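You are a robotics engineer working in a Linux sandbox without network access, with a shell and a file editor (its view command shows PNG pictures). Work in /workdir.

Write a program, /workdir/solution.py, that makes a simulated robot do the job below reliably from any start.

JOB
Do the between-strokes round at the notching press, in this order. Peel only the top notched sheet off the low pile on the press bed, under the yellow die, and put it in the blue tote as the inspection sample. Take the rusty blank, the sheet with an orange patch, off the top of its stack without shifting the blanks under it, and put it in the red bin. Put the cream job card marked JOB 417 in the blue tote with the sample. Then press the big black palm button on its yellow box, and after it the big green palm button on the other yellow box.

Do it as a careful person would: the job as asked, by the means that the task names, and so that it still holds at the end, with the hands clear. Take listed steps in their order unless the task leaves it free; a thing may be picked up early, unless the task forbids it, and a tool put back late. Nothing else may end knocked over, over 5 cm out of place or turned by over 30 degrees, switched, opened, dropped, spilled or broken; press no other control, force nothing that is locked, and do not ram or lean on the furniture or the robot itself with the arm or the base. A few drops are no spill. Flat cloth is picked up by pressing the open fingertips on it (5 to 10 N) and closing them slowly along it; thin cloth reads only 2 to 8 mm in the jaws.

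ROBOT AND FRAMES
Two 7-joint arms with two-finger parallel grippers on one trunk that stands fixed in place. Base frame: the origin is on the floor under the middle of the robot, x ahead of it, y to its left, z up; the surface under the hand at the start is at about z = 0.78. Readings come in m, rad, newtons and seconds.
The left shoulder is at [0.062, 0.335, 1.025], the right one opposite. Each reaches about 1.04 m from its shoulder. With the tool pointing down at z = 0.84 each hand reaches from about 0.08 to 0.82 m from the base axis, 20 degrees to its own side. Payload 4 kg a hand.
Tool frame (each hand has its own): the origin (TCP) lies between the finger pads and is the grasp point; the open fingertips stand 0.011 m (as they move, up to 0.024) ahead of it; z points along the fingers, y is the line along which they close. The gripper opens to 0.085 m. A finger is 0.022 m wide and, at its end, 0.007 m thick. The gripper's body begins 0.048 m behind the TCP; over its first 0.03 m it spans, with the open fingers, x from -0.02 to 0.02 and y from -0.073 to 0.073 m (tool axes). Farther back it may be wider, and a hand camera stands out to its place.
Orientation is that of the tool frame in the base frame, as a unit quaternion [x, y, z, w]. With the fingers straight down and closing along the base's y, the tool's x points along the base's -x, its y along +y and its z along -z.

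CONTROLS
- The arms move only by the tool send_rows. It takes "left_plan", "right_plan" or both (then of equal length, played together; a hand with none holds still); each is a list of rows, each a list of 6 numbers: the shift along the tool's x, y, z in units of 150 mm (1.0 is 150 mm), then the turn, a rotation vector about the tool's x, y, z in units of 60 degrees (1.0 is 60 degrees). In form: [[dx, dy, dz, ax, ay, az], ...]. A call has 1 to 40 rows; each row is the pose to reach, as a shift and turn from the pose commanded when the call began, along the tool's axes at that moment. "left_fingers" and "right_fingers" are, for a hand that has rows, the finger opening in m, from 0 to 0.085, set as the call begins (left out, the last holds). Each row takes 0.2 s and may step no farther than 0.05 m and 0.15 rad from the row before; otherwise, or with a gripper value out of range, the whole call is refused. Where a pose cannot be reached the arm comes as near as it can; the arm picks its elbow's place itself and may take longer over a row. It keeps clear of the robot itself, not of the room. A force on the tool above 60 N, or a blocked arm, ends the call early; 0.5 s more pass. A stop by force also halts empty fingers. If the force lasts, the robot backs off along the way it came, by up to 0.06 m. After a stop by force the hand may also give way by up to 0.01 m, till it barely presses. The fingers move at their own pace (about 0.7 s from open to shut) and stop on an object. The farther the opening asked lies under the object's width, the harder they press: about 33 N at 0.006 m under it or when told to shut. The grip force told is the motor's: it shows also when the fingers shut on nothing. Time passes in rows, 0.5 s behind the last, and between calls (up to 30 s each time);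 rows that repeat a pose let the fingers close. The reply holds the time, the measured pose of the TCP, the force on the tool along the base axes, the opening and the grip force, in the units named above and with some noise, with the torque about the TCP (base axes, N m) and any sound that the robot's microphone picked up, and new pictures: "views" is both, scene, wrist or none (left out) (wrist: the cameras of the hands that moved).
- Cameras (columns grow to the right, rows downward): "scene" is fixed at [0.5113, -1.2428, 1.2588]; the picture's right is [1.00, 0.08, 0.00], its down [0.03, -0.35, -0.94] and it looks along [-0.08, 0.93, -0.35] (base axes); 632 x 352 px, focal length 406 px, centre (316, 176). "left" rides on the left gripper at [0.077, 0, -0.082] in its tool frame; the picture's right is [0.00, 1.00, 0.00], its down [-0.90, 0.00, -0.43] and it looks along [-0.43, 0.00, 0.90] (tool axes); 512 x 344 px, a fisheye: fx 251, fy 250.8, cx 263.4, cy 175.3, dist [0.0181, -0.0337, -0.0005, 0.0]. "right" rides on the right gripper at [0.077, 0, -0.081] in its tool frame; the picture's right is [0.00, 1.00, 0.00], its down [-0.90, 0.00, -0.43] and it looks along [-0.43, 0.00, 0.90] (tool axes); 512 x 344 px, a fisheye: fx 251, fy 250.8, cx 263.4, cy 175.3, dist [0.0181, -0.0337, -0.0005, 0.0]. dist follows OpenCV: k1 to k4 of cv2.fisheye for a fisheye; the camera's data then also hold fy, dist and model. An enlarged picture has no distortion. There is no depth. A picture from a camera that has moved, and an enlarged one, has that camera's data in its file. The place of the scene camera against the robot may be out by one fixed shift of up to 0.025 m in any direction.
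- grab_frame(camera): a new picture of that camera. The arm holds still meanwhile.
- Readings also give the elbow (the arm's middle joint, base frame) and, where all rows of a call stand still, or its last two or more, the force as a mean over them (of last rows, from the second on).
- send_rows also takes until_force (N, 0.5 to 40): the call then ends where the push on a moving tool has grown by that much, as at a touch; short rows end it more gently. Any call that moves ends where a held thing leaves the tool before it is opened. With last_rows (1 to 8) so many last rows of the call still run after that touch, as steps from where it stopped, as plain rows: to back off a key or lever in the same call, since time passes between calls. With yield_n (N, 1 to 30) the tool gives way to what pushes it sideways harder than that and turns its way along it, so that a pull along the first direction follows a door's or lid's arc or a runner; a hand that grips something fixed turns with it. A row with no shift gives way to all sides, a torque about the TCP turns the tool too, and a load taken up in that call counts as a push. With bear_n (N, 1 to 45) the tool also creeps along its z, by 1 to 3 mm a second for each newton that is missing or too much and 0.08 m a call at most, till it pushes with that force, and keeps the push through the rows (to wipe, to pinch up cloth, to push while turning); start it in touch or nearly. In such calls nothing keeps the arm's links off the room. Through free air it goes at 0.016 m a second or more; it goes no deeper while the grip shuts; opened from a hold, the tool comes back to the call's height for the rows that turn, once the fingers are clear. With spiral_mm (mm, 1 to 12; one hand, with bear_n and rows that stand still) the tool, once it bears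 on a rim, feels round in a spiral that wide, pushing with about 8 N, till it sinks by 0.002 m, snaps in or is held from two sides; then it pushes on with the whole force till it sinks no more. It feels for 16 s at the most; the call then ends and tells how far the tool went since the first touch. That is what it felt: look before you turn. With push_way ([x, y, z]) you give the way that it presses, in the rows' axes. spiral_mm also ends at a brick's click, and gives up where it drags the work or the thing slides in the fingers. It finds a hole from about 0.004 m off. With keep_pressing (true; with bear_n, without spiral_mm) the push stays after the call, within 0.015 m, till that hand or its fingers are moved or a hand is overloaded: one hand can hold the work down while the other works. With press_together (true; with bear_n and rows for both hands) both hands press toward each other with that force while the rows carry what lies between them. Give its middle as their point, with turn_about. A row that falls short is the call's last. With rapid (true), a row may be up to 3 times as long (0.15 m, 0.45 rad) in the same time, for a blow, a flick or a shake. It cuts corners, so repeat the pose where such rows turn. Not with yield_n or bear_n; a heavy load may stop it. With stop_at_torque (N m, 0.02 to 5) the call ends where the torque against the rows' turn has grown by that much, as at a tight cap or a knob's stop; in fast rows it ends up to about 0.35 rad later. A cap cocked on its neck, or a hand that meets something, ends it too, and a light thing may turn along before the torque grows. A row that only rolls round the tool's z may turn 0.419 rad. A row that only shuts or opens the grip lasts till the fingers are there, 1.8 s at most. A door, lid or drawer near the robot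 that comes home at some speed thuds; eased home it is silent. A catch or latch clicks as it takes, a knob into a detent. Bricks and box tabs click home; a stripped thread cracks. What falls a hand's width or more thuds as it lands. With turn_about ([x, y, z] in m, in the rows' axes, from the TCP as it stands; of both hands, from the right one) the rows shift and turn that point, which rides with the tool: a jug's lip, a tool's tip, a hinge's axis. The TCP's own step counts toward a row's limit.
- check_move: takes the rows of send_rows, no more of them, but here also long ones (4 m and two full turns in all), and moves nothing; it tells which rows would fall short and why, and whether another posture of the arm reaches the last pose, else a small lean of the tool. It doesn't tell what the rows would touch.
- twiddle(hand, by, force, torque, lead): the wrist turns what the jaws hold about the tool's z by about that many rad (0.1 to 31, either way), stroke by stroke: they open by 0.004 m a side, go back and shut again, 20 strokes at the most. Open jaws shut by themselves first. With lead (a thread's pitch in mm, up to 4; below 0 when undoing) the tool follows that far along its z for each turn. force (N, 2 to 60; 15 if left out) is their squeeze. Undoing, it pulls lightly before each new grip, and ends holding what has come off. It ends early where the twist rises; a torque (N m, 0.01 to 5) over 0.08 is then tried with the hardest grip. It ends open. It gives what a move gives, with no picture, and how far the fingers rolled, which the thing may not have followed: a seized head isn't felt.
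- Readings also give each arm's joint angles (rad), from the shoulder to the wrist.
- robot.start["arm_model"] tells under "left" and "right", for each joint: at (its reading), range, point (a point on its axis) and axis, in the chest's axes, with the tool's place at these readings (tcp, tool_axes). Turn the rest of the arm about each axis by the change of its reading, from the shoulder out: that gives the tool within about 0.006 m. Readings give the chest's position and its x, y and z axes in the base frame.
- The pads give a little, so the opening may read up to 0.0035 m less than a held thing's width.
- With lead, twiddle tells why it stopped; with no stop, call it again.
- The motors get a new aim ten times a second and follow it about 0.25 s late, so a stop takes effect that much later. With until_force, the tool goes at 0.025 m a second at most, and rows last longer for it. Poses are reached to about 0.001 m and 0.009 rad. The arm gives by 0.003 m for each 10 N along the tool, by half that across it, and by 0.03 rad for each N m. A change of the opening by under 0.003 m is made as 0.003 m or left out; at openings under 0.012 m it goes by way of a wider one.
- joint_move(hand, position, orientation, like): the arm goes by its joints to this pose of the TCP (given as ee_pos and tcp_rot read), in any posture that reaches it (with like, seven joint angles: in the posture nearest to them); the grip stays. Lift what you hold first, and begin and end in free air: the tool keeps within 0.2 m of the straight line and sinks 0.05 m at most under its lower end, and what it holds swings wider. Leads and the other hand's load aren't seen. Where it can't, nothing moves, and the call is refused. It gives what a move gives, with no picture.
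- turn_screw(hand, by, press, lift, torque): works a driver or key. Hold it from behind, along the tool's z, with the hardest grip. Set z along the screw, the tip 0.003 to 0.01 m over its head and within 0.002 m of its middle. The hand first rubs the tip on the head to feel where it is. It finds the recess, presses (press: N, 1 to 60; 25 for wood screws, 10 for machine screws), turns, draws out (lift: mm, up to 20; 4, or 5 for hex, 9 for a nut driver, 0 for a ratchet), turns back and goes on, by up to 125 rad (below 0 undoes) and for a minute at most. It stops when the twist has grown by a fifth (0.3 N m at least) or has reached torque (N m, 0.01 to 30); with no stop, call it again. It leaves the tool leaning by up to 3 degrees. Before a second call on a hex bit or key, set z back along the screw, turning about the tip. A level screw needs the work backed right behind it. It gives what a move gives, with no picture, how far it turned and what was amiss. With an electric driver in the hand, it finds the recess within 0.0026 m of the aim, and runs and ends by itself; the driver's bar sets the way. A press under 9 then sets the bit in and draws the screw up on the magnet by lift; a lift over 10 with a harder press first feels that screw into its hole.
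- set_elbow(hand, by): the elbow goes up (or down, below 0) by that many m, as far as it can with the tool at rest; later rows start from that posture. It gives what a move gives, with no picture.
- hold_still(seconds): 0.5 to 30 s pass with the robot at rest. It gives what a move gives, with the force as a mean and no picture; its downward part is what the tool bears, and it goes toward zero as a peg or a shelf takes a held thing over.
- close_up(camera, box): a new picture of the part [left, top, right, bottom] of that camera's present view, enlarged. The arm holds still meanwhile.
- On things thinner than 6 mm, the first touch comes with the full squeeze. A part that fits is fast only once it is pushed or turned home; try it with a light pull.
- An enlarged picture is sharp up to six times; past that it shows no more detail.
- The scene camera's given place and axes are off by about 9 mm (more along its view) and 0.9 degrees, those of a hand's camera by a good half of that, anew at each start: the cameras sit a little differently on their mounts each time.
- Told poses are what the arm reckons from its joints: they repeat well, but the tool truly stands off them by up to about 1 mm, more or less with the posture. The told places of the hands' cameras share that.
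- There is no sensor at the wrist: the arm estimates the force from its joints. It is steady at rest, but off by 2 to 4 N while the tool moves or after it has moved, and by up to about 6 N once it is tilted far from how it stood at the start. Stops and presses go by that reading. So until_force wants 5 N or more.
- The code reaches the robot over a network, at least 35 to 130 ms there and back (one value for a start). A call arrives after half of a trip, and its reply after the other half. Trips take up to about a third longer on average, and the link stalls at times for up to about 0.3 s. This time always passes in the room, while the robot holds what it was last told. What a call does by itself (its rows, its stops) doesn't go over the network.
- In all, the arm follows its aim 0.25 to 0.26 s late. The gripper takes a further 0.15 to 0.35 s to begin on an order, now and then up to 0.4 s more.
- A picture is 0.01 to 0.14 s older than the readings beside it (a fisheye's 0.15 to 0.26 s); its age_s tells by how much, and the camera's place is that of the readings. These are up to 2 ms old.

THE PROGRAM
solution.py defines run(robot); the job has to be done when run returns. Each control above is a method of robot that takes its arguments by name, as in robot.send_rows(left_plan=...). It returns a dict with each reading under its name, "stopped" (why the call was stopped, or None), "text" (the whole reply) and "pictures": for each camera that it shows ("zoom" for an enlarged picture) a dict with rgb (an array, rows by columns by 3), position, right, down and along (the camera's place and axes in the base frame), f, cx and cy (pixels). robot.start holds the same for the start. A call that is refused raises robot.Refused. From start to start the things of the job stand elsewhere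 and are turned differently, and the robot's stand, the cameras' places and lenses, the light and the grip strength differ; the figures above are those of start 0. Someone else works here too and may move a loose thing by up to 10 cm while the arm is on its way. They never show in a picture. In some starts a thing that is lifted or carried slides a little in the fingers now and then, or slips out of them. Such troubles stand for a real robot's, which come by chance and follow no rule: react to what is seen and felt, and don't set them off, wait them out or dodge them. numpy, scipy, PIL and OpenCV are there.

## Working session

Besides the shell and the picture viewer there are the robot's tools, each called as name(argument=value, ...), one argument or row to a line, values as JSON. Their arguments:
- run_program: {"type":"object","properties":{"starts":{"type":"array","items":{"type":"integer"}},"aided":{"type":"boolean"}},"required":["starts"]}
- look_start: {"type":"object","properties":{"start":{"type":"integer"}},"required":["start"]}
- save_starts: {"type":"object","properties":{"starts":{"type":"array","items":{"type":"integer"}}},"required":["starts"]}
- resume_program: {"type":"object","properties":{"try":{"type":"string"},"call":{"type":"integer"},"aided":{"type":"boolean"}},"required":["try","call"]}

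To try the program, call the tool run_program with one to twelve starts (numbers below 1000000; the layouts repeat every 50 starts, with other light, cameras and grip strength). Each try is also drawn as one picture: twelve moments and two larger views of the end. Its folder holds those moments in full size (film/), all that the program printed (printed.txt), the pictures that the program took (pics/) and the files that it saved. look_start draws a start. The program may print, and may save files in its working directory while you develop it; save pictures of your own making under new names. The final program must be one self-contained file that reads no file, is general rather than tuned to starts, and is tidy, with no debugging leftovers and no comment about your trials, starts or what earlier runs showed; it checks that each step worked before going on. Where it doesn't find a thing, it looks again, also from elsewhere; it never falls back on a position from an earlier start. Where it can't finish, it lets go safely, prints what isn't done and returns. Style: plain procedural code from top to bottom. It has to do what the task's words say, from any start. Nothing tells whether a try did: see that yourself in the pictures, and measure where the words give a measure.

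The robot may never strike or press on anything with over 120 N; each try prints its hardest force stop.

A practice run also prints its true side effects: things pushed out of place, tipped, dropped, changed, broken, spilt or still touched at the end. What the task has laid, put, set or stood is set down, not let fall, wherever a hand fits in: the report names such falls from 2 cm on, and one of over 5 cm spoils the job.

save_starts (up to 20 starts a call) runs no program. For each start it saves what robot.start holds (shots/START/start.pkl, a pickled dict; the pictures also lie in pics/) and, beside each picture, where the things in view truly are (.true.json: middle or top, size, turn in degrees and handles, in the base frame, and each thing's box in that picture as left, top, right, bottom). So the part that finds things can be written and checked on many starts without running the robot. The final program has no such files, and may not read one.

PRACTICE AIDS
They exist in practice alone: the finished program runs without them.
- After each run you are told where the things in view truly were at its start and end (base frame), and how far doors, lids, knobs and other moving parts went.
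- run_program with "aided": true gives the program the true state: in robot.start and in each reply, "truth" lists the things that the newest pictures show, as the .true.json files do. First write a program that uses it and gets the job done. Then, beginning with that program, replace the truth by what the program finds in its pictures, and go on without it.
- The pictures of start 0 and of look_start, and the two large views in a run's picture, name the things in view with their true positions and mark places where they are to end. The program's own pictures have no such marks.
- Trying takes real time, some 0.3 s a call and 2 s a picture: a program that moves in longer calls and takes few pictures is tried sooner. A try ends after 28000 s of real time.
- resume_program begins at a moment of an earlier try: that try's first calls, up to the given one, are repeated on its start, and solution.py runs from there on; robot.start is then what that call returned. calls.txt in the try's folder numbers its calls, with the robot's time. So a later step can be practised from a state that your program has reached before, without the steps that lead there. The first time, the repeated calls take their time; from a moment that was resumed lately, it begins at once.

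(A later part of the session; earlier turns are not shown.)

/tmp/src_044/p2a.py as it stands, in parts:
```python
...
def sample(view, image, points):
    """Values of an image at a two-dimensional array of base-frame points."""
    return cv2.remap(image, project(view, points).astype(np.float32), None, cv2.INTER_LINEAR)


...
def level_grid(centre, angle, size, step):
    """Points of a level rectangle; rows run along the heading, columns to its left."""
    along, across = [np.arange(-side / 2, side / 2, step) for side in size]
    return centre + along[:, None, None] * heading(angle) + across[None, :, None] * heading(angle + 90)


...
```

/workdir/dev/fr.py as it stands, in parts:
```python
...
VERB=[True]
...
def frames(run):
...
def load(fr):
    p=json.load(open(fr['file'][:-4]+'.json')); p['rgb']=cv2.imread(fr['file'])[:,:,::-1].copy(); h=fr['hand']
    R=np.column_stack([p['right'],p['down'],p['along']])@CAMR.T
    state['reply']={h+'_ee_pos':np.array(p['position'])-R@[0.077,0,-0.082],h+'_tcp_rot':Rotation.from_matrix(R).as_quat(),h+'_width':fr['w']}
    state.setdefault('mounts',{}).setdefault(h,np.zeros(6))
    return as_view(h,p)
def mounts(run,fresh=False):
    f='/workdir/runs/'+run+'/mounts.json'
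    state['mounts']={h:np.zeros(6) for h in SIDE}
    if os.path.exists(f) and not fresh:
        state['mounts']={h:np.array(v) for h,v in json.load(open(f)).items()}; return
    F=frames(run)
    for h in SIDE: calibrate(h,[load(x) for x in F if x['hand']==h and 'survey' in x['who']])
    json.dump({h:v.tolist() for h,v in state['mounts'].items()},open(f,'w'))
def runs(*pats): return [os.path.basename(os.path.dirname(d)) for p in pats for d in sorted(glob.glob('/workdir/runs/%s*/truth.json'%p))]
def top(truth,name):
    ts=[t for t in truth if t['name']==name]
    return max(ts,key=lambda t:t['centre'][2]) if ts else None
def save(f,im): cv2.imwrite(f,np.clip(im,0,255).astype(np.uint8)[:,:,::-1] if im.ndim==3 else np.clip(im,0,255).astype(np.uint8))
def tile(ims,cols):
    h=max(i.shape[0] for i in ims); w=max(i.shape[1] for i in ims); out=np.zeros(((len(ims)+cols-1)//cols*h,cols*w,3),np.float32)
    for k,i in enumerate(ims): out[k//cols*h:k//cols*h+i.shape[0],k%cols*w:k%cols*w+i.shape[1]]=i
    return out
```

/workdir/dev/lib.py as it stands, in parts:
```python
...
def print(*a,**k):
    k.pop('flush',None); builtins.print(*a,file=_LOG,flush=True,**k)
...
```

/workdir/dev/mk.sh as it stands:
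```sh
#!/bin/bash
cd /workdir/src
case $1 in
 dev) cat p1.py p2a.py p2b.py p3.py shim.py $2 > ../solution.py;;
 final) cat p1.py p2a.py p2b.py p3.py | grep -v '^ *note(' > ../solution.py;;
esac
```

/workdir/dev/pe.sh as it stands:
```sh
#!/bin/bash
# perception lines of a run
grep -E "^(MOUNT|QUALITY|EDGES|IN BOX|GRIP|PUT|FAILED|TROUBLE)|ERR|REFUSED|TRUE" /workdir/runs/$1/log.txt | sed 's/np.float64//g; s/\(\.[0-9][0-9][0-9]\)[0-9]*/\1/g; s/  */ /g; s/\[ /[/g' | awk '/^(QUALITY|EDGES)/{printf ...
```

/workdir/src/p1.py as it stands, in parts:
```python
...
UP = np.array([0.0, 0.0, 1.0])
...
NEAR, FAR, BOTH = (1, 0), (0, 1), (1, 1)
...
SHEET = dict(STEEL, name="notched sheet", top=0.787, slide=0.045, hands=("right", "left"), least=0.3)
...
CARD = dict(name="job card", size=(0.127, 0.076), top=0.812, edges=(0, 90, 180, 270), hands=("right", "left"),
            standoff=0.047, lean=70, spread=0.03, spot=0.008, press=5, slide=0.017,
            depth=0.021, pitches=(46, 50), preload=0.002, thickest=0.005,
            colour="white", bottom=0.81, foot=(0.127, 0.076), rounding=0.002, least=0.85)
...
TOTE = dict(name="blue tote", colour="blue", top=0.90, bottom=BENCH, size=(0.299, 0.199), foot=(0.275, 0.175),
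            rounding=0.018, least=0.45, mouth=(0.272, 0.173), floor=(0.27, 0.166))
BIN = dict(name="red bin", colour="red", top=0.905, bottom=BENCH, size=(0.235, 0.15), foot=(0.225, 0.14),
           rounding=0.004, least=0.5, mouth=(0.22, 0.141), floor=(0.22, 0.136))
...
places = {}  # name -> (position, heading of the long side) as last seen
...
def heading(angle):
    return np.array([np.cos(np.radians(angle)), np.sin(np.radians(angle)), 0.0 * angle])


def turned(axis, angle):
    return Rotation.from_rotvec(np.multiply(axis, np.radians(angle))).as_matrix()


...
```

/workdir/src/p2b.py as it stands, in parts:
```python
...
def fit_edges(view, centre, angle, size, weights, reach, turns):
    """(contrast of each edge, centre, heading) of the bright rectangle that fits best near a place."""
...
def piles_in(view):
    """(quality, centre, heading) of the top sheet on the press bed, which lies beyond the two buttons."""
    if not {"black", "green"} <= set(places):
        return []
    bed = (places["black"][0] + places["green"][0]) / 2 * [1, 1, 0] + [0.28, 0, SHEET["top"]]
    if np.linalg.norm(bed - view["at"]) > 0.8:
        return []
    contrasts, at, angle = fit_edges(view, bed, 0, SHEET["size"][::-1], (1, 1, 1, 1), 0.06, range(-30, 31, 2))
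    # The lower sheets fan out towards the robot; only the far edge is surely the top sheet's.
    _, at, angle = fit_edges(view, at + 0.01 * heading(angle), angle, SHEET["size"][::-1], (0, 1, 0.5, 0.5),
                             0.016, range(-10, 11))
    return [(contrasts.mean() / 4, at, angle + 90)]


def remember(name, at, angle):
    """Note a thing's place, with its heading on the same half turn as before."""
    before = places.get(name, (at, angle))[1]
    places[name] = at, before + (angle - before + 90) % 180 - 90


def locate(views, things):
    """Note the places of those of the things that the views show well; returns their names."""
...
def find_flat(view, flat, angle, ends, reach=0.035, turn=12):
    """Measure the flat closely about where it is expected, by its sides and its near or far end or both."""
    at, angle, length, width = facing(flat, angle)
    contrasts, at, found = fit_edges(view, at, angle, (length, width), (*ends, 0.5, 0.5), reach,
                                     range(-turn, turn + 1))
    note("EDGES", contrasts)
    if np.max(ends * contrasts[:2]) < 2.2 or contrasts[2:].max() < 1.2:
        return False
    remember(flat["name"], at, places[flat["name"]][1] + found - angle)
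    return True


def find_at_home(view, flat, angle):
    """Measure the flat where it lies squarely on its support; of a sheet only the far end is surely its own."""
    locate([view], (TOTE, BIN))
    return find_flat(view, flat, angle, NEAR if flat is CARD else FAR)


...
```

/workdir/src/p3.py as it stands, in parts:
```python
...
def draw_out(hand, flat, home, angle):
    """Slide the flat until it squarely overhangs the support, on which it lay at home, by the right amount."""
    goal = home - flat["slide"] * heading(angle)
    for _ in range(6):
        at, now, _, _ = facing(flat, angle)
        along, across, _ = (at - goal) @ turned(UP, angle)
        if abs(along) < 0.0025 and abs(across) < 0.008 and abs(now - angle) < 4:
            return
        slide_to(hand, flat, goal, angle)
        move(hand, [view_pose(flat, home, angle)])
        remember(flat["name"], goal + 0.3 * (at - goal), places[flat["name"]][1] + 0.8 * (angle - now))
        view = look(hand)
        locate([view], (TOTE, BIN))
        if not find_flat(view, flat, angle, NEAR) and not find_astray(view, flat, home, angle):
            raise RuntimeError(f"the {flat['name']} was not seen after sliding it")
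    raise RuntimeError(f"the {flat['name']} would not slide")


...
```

```bash
cd /workdir && cat > /tmp/r.py <<'E'
exec(open('/workdir/dev/fr.py').read()); VERB[0]=False
exec(open('/workdir/src/p3.py').read())
E=[]
def note(*a):
    if a[0]=='EDGES': E.append(a[1])
ims=[]
for r in runs('040','043','044','051','053'):
    mounts(r); flat=SHEET
    for fr in frames(r):
        t=top(fr['truth'],flat['name'])
        if not t or 'approach' not in fr['who']: continue
        c=np.array([*t['centre'][:2],flat['top']]); v=load(fr)
        if np.linalg.norm(v['at']-c)>0.26 or c[0]<0.7 or fr['hand']!='right': continue
        out=[]
        for d,da,turn in (((0,0),0,12),((-0.02,0.006),-13,12),((-0.02,0.006),-13,20),((0.01,-0.01),5,20)):
            places[flat['name']]=c+[*d,0],t['yaw']+da
            ok=find_flat(v,flat,0,FAR,turn=turn); at,an=places[flat['name']]
            out.append(f"{(1000*(at-c)@turned(UP,13))[:2].round()},{(an-t['yaw']+90)%180-90:.0f}" if ok else 'no')
        print(r,E[-1].round(1),*out,sep=' | ')
        break
E
python /tmp/r.py | sed 's/  */ /g; s/\[ /[/g'
```

```text
040_start191 | [0.4 4. 2.4 0.1] | [-1. 1.],0 | [-1. 1.],-1 | [-1. 1.],0 | [-1. 1.],0
040_start205 | [0.6 3.4 1.8 0.3] | [1. 1.],0 | [1. 1.],-1 | [1. 1.],0 | [1. 1.],0
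040_start207 | [0.3 3.6 2.2 0. ] | [-0. -2.],0 | [-0. -2.],-1 | [-0. -2.],0 | [-0. -2.],0
040_start209 | [0.8 3.9 2.2 0.3] | [1. -2.],0 | [1. -2.],-1 | [1. -2.],0 | [0. -2.],0
040_start210 | [0.6 3.8 2.3 0.1] | [-1. -0.],0 | [-1. 0.],-1 | [-1. -0.],0 | [-1. -0.],0
043_start191 | [0. 4.1 2.6 -0. ] | [-1. 1.],0 | [-1. 2.],-1 | [-1. 1.],0 | [-1. 1.],0
043_start205 | [0.4 3.5 1.9 -0. ] | [1. 1.],0 | [1. 37.],-1 | [1. 1.],0 | [1. 1.],0
043_start209 | [0.8 4. 2.2 0.3] | [0. -1.],0 | [1. -1.],-1 | [0. -1.],0 | [0. -1.],0
043_start211 | [0.3 3.5 1.9 0.1] | [1. -2.],0 | [1. 34.],-1 | [1. -2.],0 | [1. -2.],0
044_start191 | [0.2 3.9 2.3 0. ] | [-0. 1.],0 | [-0. 1.],-1 | [-0. 1.],0 | [-0. 1.],0
044_start211 | [1.5 3.7 2. 0.2] | [1. -2.],0 | [1. -2.],-1 | [1. -2.],0 | [1. -2.],0
044_start213 | [0.4 3.7 2.1 0.1] | [-1. 0.],0 | [-1. 38.],-1 | [-1. 0.],0 | [-1. 0.],0
044_start215 | [0.3 4. 2.4 -0.1] | [-0. 0.],0 | [-0. 0.],-1 | [-0. 0.],0 | [-0. 0.],0
044_start217 | [1.6 3.6 1.8 0.4] | [-1. 2.],0 | [0. 39.],-2 | [-1. 2.],0 | [-1. 2.],0
044_start219 | [0.1 3.6 2.3 0.1] | [1. 0.],0 | [1. 0.],-1 | [1. 0.],0 | [1. 0.],0
051_start220 | [1.6 3.4 1.5 0.7] | [1. -2.],0 | [2. -2.],-1 | [1. -2.],0 | [1. -2.],0
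051_start241 | [0.3 3.3 2. 0.1] | [-4. 1.],0 | [-4. 1.],-1 | [-4. 1.],0 | [-4. 1.],0
051_start242 | [0.6 3.5 2.1 0. ] | [0. -1.],0 | [2. 38.],-2 | [0. -1.],0 | [0. -1.],0
053_start221 | [0.4 3.5 2. 0.2] | [1. -0.],0 | [1. -0.],-1 | [1. -0.],0 | [1. -0.],0
053_start222 | [1. 4. 2.3 -0.2] | [1. -1.],0 | [1. -1.],-1 | [1. -1.],0 | [1. -1.],0
053_start223 | [0.4 3.7 2.2 -0. ] | [-0. 4.],0 | [0. 40.],-1 | [-0. 4.],0 | [-0. 4.],0
053_start224 | [0.3 3.7 2.1 0.3] | [1. -1.],-1 | [1. -1.],-1 | [1. -1.],0 | [1. -1.],-1
053_start241 | [0.3 3.4 1.9 0.1] | [-4. 1.],0 | [-4. 2.],-1 | [-4. 1.],0 | [-4. 1.],0
```

```bash
cd /workdir && cat > /tmp/r.py <<'E'
exec(open('/workdir/dev/fr.py').read()); VERB[0]=False
exec(open('/workdir/src/p3.py').read())
ims=[]
for r in runs('040','043','044','051','053'):
    mounts(r); flat=SHEET; out=[]
    F=frames(r); T=[t for fr in F for t in fr['truth']]
    for n in ('black','green'): places[n]=np.array([*next(t for t in T if t['name']==n+' palm button')['centre'][:2],0.835]),0
    t=next(t for t in T if t['name']=='notched sheet' and t['centre'][2]>0.7865); c=np.array([*t['centre'][:2],flat['top']])
    for fr in F:
        if not {'approach','survey'}&set(fr['who']): break
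        v=load(fr)
        for q,at,an in piles_in(v):
            if q>0.3: out.append(('A' if 'approach' in fr['who'] else fr['hand'][0])+f"{q:.2f}{(1000*(at-c)@turned(UP,13))[:2].round().astype(int)}{(an-t['yaw']+90)%180-90:.0f}")
        if 'approach' in fr['who'] and len(ims)<12: ims.append(sample(v,v['rgb'],level_grid(c,0,(0.26,0.32),0.001))[::-1,::-1])
    print(r[-3:],*out,sep='|')
save('/tmp/a.png',tile(ims,4))
E
python /tmp/r.py | sed 's/  */ /g; s/\[ /[/g'
```

```text
188|r0.37[2 -3]-2|l0.47[3 -3]-1|r0.49[0 -3]-1|r0.49[-24 1]-11|A0.47[0 -2]0|A0.56[0 12]-1
191|l0.44[3 -3]-2|l0.32[3 24]1|r0.53[0 1]0|r0.47[-24 4]-10|r0.39[-11 1]-7|r0.46[0 14]0|A0.51[0 1]0|A0.55[-1 1]0
204|l0.46[1 -3]-1|r0.54[2 -2]0|r0.55[-21 1]-15|r0.38[-14 40]-10|r0.48[3 11]-1|A0.54[1 -2]0|A0.57[2 -2]0
205|l0.32[-14 8]-12|l0.49[4 7]-3|r0.43[1 1]0|r0.41[-25 3]-15|r0.46[1 0]0|r0.38[-17 48]-14|r0.42[1 1]-1|A0.48[1 1]0|A0.56[1 1]0
206|l0.44[3 16]-1|r0.47[-1 -1]-2|r0.31[-29 -62]4|r0.37[-12 40]-7|r0.43[-1 11]-1|A0.50[-1 0]0|A0.56[0 0]0
207|r0.37[2 -3]-2|l0.47[3 -5]-1|r0.46[0 -2]0|r0.46[-2 11]5|A0.47[0 -2]0|A0.57[0 -2]0
209|r0.41[2 14]-1|l0.42[-2 0]-1|r0.52[0 0]0|r0.49[7 15]5|r0.52[1 -1]0|r0.35[-9 4]-12|r0.43[5 17]5|r0.56[0 0]0|A0.56[0 0]0|A0.63[1 -2]0
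210|l0.39[1 -3]-2|r0.48[0 0]0|r0.48[-12 2]-13|r0.49[0 -1]0|r0.37[-9 4]-11|r0.35[2 42]-11|r0.46[-2 1]0|A0.51[-1 0]0|A0.61[-1 0]0
188|r0.37[2 -3]-2|l0.45[3 -2]-1|r0.48[-1 -3]0|r0.50[-3 10]5|A0.47[-1 -2]0|A0.53[-1 -1]0
191|l0.43[3 -1]-2|l0.34[-18 49]-46|r0.51[0 1]0|r0.49[-23 10]3|r0.40[-13 1]-8|r0.47[1 14]0|A0.52[0 1]0|A0.56[-1 1]0
205|l0.33[-14 8]-12|l0.49[2 -3]-1|r0.43[1 1]0|r0.39[-3 16]5|r0.45[1 2]0|r0.39[-9 45]-8|r0.43[1 2]-1|A0.50[1 1]0|A0.56[1 1]0
209|r0.41[2 14]-2|l0.42[-2 0]-1|r0.51[0 0]0|r0.47[-5 14]5|r0.54[1 -1]0|r0.34[-7 2]-13|r0.44[5 17]5|r0.57[0 1]0|A0.55[0 0]0|A0.63[0 -1]0
211|r0.36[2 15]-1|l0.43[7 4]-4|r0.45[1 0]0|r0.39[-24 2]-15|r0.50[1 -1]0|r0.37[-12 46]-11|r0.46[2 1]-1|A0.50[1 0]0|A0.57[1 -2]0
212|l0.47[1 -1]-1|r0.49[-1 -1]0|r0.45[-19 7]-12|r0.48[-1 -1]0|r0.41[-2 15]5|r0.49[-4 0]-1|A0.48[-1 -1]0|A0.54[-1 0]0
191|l0.43[3 -2]-2|l0.34[4 -4]-1|r0.52[-1 1]-1|r0.48[-24 4]-10|r0.41[-15 2]-8|r0.46[1 14]-1|A0.51[0 1]0|A0.56[0 1]0|A0.51[-1 1]0|A0.58[0 1]0
211|r0.35[1 14]-1|l0.43[6 4]-3|r0.45[1 0]0|r0.40[-22 11]5|r0.48[1 -1]0|r0.38[-15 48]-15|r0.44[2 1]-1|A0.51[1 0]0|A0.58[1 -2]0
212|l0.47[0 -1]-1|r0.49[0 -1]0|r0.45[-14 0]-14|r0.48[0 -1]0|r0.42[3 16]5|r0.50[0 0]-1|A0.46[-1 -1]0|A0.55[0 -1]0
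213|l0.37[4 46]-1|l0.51[3 -1]-1|r0.45[-2 1]-2|r0.39[-25 10]-1|r0.31[-24 41]-12|r0.41[-3 14]1|A0.50[-20 7]-13|A0.55[-1 0]0|A0.48[-21 7]-14|A0.55[-1 0]0
214|r0.35[3 40]-2|l0.45[2 -2]-1|r0.47[-2 -2]0|r0.48[3 13]5|r0.49[-2 -1]0|r0.33[-15 6]-10|r0.40[-8 37]-2|r0.47[-3 -1]-1|A0.47[-2 -3]0|A0.57[-5 -1]0
215|l0.42[1 0]0|r0.46[0 2]0|r0.46[-20 12]4|r0.45[1 2]0|r0.42[-19 52]-17|r0.45[1 3]-1|A0.49[0 2]0|A0.59[0 0]0
217|r0.36[1 -2]-1|l0.40[3 1]-2|r0.48[1 0]0|r0.51[-24 4]-6|r0.47[1 -1]0|r0.41[-11 45]-14|r0.48[1 0]-1|A0.48[0 1]0|A0.53[0 39]-2
219|l0.45[3 -2]-1|r0.47[2 1]-1|r0.47[-22 6]-9|r0.48[3 1]0|r0.40[-9 45]-10|r0.45[3 2]-1|A0.46[1 1]0|A0.56[1 0]0
214|r0.35[3 40]-2|l0.45[2 -2]-1|r0.46[-2 -2]0|r0.48[-17 -3]-15|r0.47[-2 -1]0|r0.35[-14 9]-15|r0.39[-13 43]-9|r0.48[-3 -1]0|A0.48[-2 -1]0|A0.50[-4 0]0|A0.50[-2 -1]0|A0.47[-2 -1]0|A0.53[-5 0]0
220|r0.32[5 43]-3|l0.40[-19 11]-12|r0.38[-21 5]-14|A0.45[-21 6]-15|A0.52[1 -2]0
241|r0.35[0 39]-2|l0.44[-1 -1]-1|l0.37[1 7]-3|r0.44[-2 -1]-1|r0.39[-25 3]-8|r0.38[-3 9]1|A0.43[-3 0]-1|A0.51[-4 1]0
242|l0.35[5 43]-2|l0.44[1 -2]-1|r0.43[0 0]0|r0.42[4 18]5|r0.39[-7 2]-8|r0.41[1 15]0|A0.47[1 0]0|A0.55[0 -1]0
214|r0.35[3 41]-2|l0.44[2 -2]-1|r0.47[-2 -1]0|r0.50[-15 -1]-14|r0.48[-2 -1]0|r0.35[-16 9]-12|r0.41[-11 41]-6|r0.48[-3 -1]0|A0.49[-2 -1]0|A0.54[-4 0]0
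221|l0.32[2 52]-3|r0.34[3 -3]-3|l0.43[2 1]-1|r0.43[2 1]-2|r0.37[-23 9]-3|r0.39[2 0]0|r0.40[2 2]-1|A0.48[-2 1]0|A0.55[1 0]0
222|r0.31[3 11]-1|l0.48[3 -2]-1|r0.48[1 0]0|r0.50[-12 0]-13|r0.50[2 -2]0|r0.32[-19 6]-13|r0.41[-15 45]-11|r0.51[1 0]0|A0.54[1 -1]0|A0.60[1 -1]0
223|r0.31[1 -2]-2|l0.45[-1 -1]-1|r0.48[0 2]0|r0.47[-15 2]-14|r0.45[1 1]0|r0.41[-19 50]-14|r0.45[0 2]-1|A0.45[0 3]0|A0.57[0 4]0
224|r0.31[5 4]-3|l0.48[1 0]-1|r0.50[0 2]-1|r0.45[1 18]5|A0.47[0 2]-1|A0.55[1 -1]-1
241|r0.35[0 43]-5|l0.43[-1 -1]-1|l0.37[-1 -2]0|r0.45[-2 -1]-1|r0.40[-26 4]-9|r0.39[-4 10]0|A0.43[-2 0]-1|A0.50[-4 1]0
```

View /tmp/a.png

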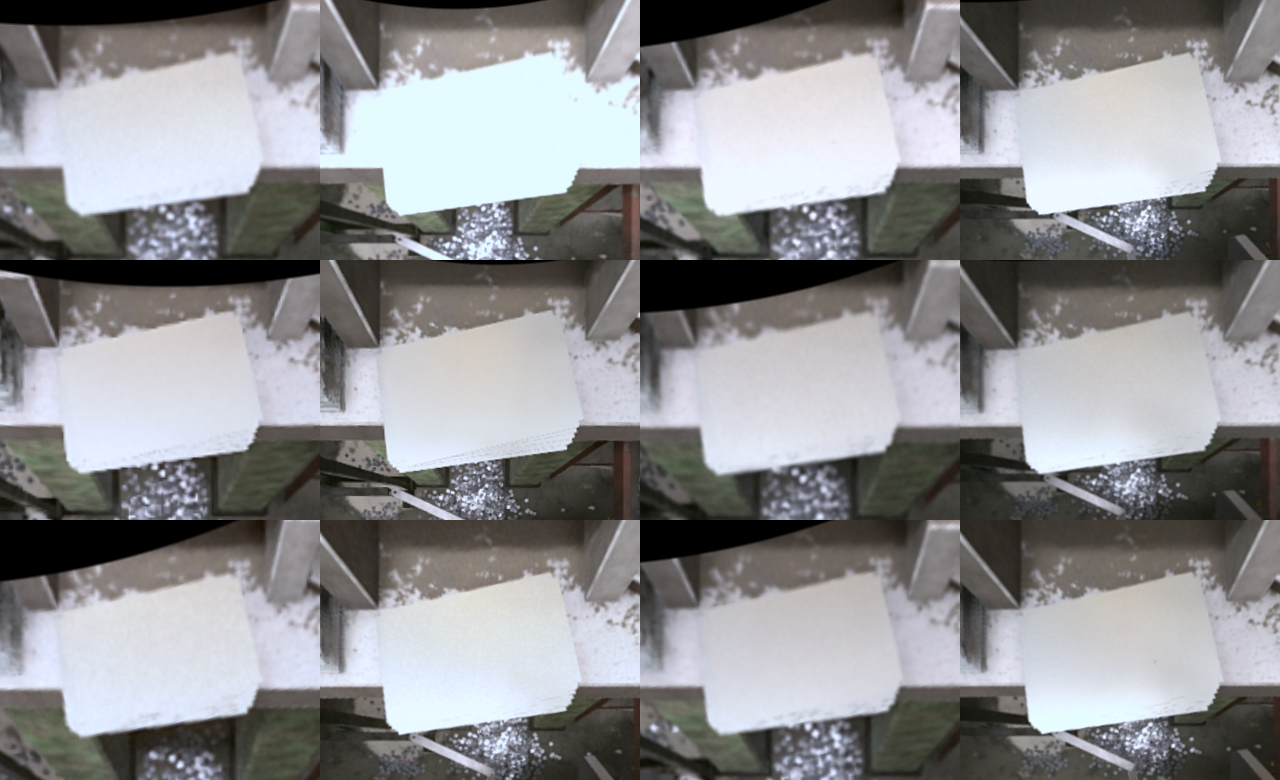

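```bash
cd /workdir && cat > /tmp/r.py <<'E'
exec(open('/workdir/dev/fr.py').read()); VERB[0]=False
exec(open('/workdir/src/p3.py').read())
import pickle
D=[]
for r in runs('040','043','044','051','053'):
    mounts(r); flat=SHEET; out=[]
    F=frames(r); T=[t for fr in F for t in fr['truth']]
    for n in ('black','green'): places[n]=np.array([*next(t for t in T if t['name']==n+' palm button')['centre'][:2],0.835]),0
    t=next(t for t in T if t['name']=='notched sheet' and t['centre'][2]>0.7865); c=np.array([*t['centre'][:2],flat['top']])
    bed = (places["black"][0] + places["green"][0]) / 2 * [1, 1, 0] + [0.28, 0, SHEET["top"]]
    for fr in F:
        if not {'approach','survey'}&set(fr['who']): break
        v=load(fr)
        if np.linalg.norm(bed-v['at'])>0.8 or sample(v,v['clear'],c[None,None])[0,0]<0.5: continue
        v['raw']=None; v['rgb']=v['rgb'].astype(np.uint8); v['clear']=v['clear'].astype(np.uint8)
        D.append((r,'C' if np.linalg.norm(v['at']-c)<0.27 else 'A' if 'approach' in fr['who'] else 'S',v,c,t['yaw'],bed))
pickle.dump(D,open('/tmp/piles.pkl','wb')); print(len(D))
E
python /tmp/r.py; cat > /tmp/s.py <<'E'
exec(open('/workdir/dev/fr.py').read()); VERB[0]=False
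import pickle
D=pickle.load(open('/tmp/piles.pkl','rb'))
size=eval(sys.argv[1]); W=eval(sys.argv[2])
R={}
for r,kind,v,c,yaw,bed in D:
    v=dict(v,rgb=v['rgb'].astype(np.float32),clear=v['clear'].astype(np.float32))
    con,at,an=fit_edges(v,bed,0,size,W,0.05,range(-30,31,2))
    e1=(1000*(at-c)@turned(UP,13))[:2]; a1=an-yaw-90
    c2,at2,an2=fit_edges(v,at+0.007*heading(an),an,SHEET['size'][::-1],(0,1,.5,.5),0.009,range(-8,9))
    e2=(1000*(at2-c)@turned(UP,13))[:2]; a2=an2-yaw-90
    R.setdefault(kind,[]).append((r,con,c2,*e1,a1,*e2,a2))
for k,L in R.items():
    if k=='S':
        best={}
        for l in L:
            if l[1].mean()>best.get(l[0],(0,np.zeros(1)))[1].mean(): best[l[0]]=l
        L=list(best.values())
    A=np.array([l[3:] for l in L]); q=np.array([l[1].mean()/4 for l in L])
    print(k,len(L),'q',q.min().round(2),q.max().round(2),'min',A.min(0).round(),'med',np.median(A,0).round(),'max',A.max(0).round(),'con min',np.min([l[1] for l in L],0).round(1),np.min([l[2] for l in L],0).round(1))
E
(python /tmp/s.py "(0.134,0.19)" "(1,1,1,1)" > /tmp/o0.txt & python /tmp/s.py "(0.134,0.19)" "(1,1,.5,.5)" > /tmp/o1.txt; wait); cat /tmp/o0.txt /tmp/o1.txt
```

```text
267
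S 32 q 0.4 0.65 min [-10.   5.  -5.  -9.  -2. -12.] med [-7.  8. -5.  0.  1. -1.] max [-5. 18. -3.  4. 20.  0.] con min [4.3 0.  0.4 0.4] [ 0.9  0.1 -0.   0.1]
A 37 q 0.47 0.69 min [ -9.   5.  -5. -11.  -2. -12.] med [-7.  7. -5. -0.  0.  0.] max [-5. 11. -3.  1. 12.  1.] con min [4.4 0.  0.4 1. ] [-0.   0.2 -0.1  0.2]
C 33 q 0.61 0.73 min [-9.  3. -5. -5. -2. -1.] med [-6.  6. -5. -0. -0.  0.] max [-4. 10. -5.  2.  4.  0.] con min [5.7 1.9 0.7 1.1] [-0.4  3.2  1.5 -0.2]
S 32 q 0.4 0.65 min [-10.   5.  -5.  -9.  -2. -12.] med [-7.  8. -5.  0.  1. -1.] max [-5. 17. -3.  4. 20.  0.] con min [4.5 0.  0.4 0.4] [ 0.9  0.1 -0.   0.3]
A 37 q 0.47 0.69 min [ -9.   5.  -5. -11.  -2. -12.] med [-7.  8. -5. -0.  0.  0.] max [-5. 11. -3.  1. 12.  1.] con min [4.4 0.  0.4 1. ] [-0.   0.2 -0.1  0.2]
C 33 q 0.61 0.73 min [-9.  3. -5. -5. -2. -1.] med [-6.  6. -5. -0. -0.  0.] max [-4. 10. -5.  2.  4.  0.] con min [5.8 1.9 0.7 1.1] [-0.4  3.2  1.5 -0.2]
```

```bash
cd /workdir && python - <<'E'
p=open('src/p2b.py').read()
old=p[p.index('''    contrasts, at, angle = fit_edges(view, bed, 0'''):p.index("def remember(")]
new='''    # The lower sheets fan out towards the robot, so the top one lies at the far end of the pile's outline.
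    size = np.add(SHEET["size"][::-1], (0.014, 0.005))
    contrasts, at, angle = fit_edges(view, bed, 0, size, (1, 1, 1, 1), 0.05, range(-30, 31, 2))
    return [(contrasts.mean() / 4, at + 0.007 * heading(angle), angle + 90)]


'''
p=p.replace(old,new)
p=p.replace('''    locate([view], (TOTE, BIN))
    return find_flat(view, flat, angle, NEAR if flat is CARD else FAR)
''','''    found = locate([view], [TOTE, BIN] + [SHEET] * (flat is SHEET))
    return find_flat(view, flat, angle, NEAR if flat is CARD else FAR, 0.015 if flat["name"] in found else 0.035)
''')
p=p.replace("contrasts[2:].max() < 1.2","contrasts[2:].max() < 1")
open('src/p2b.py','w').write(p)
E
cat > /tmp/s.py <<'E'
exec(open('/workdir/dev/fr.py').read()); VERB[0]=False
exec(open('/workdir/src/p3.py').read())
import pickle
D=pickle.load(open('/tmp/piles.pkl','rb')); out=[]
for r,kind,v,c,yaw,bed in D:
    if kind!='C': continue
    v=dict(v,rgb=v['rgb'].astype(np.float32),clear=v['clear'].astype(np.float32))
    places.update(black=(bed-[0.28,0,0],0),green=(bed-[0.28,0,0],0)); places[SHEET['name']]=c,yaw
    ok=find_at_home(v,SHEET,0); at,an=places[SHEET['name']]
    out.append(f"{r[-3:]}:{ok:d}{(1000*(at-c)@turned(UP,13))[:2].round().astype(int)}{an-yaw:.0f}")
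print(*out)
E
python /tmp/s.py; dev/mk.sh dev
```

```text
191:1[-1  1]0 204:1[ 2 -2]0 205:1[1 1]0 206:1[0 0]0 207:1[ 0 -2]0 209:1[ 1 -2]0 210:1[-1  0]0 191:1[-1  1]0 205:1[1 1]0 209:1[ 0 -1]0 211:1[ 1 -2]0 212:1[-1  0]0 191:1[0 1]0 191:1[0 1]0 211:1[ 1 -2]0 212:1[ 0 -1]0 213:1[-1  0]0 213:1[-1  0]0 214:1[-5 -1]0 215:1[0 0]0 217:1[-1  2]0 219:1[1 0]0 214:1[-4  0]0 214:1[-5  0]0 220:1[ 1 -2]0 241:1[-4  1]0 242:1[ 0 -1]0 214:1[-4  0]0 221:1[1 0]0 222:1[ 1 -1]0 223:1[0 4]0 224:1[ 1 -1]-1 241:1[-4  1]0
```

```bash
cd /workdir && dev/pe.sh 043_start188 | sed -n 9,14p; sed -i "s/    if kind!='C': continue/    if '188' not in r or kind=='S': continue\n    print(v['at']-c); note=print/" /tmp/s.py && python /tmp/s.py
```

```text
Q notched sheet 0.499 ERR [-23.4 -1.1] 0.0
GRIP {angle: 13, length: 0.12, width: 0.185, depth: 0.033, pitch: 43, roll: 1, skew: 0, offset: 0.0, hand: right} 4.485
EDGES [0.688 3.577 2.070 0.146] ERR [-0.6 -1.2] 0.0
 TRUE notched sheet [0.783, -0.111, 0.787] -75.0 tilt 0
EDGES [5.480 0.045 3.398 1.473] ERR [-1.4 -0.7] 0.0
 TRUE notched sheet [0.778, -0.112, 0.787] -74.0 tilt 0
[-0.231 -0.017  0.46 ]
QUALITY notched sheet 0.608086
EDGES [0.753 3.241 1.903 0.611]
[-0.15  -0.005  0.232]
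QUALITY notched sheet 0.6620562
EDGES [-0.002  3.449 -0.058  1.823]
[-0.234 -0.025  0.461]
QUALITY notched sheet 0.611601
EDGES [0.627 3.19  1.951 0.536]
[-0.147 -0.026  0.233]
QUALITY notched sheet 0.65206933
EDGES [0.686 3.594 1.999 0.211]
188:1[ 0 -2]0 188:1[ 0 12]-1 188:1[-1 -2]0 188:1[-1 -1]0
```

```bash
cd /workdir && rm -rf backup/src_054 && cp -r src backup/src_054
```

```text
(no output)
```

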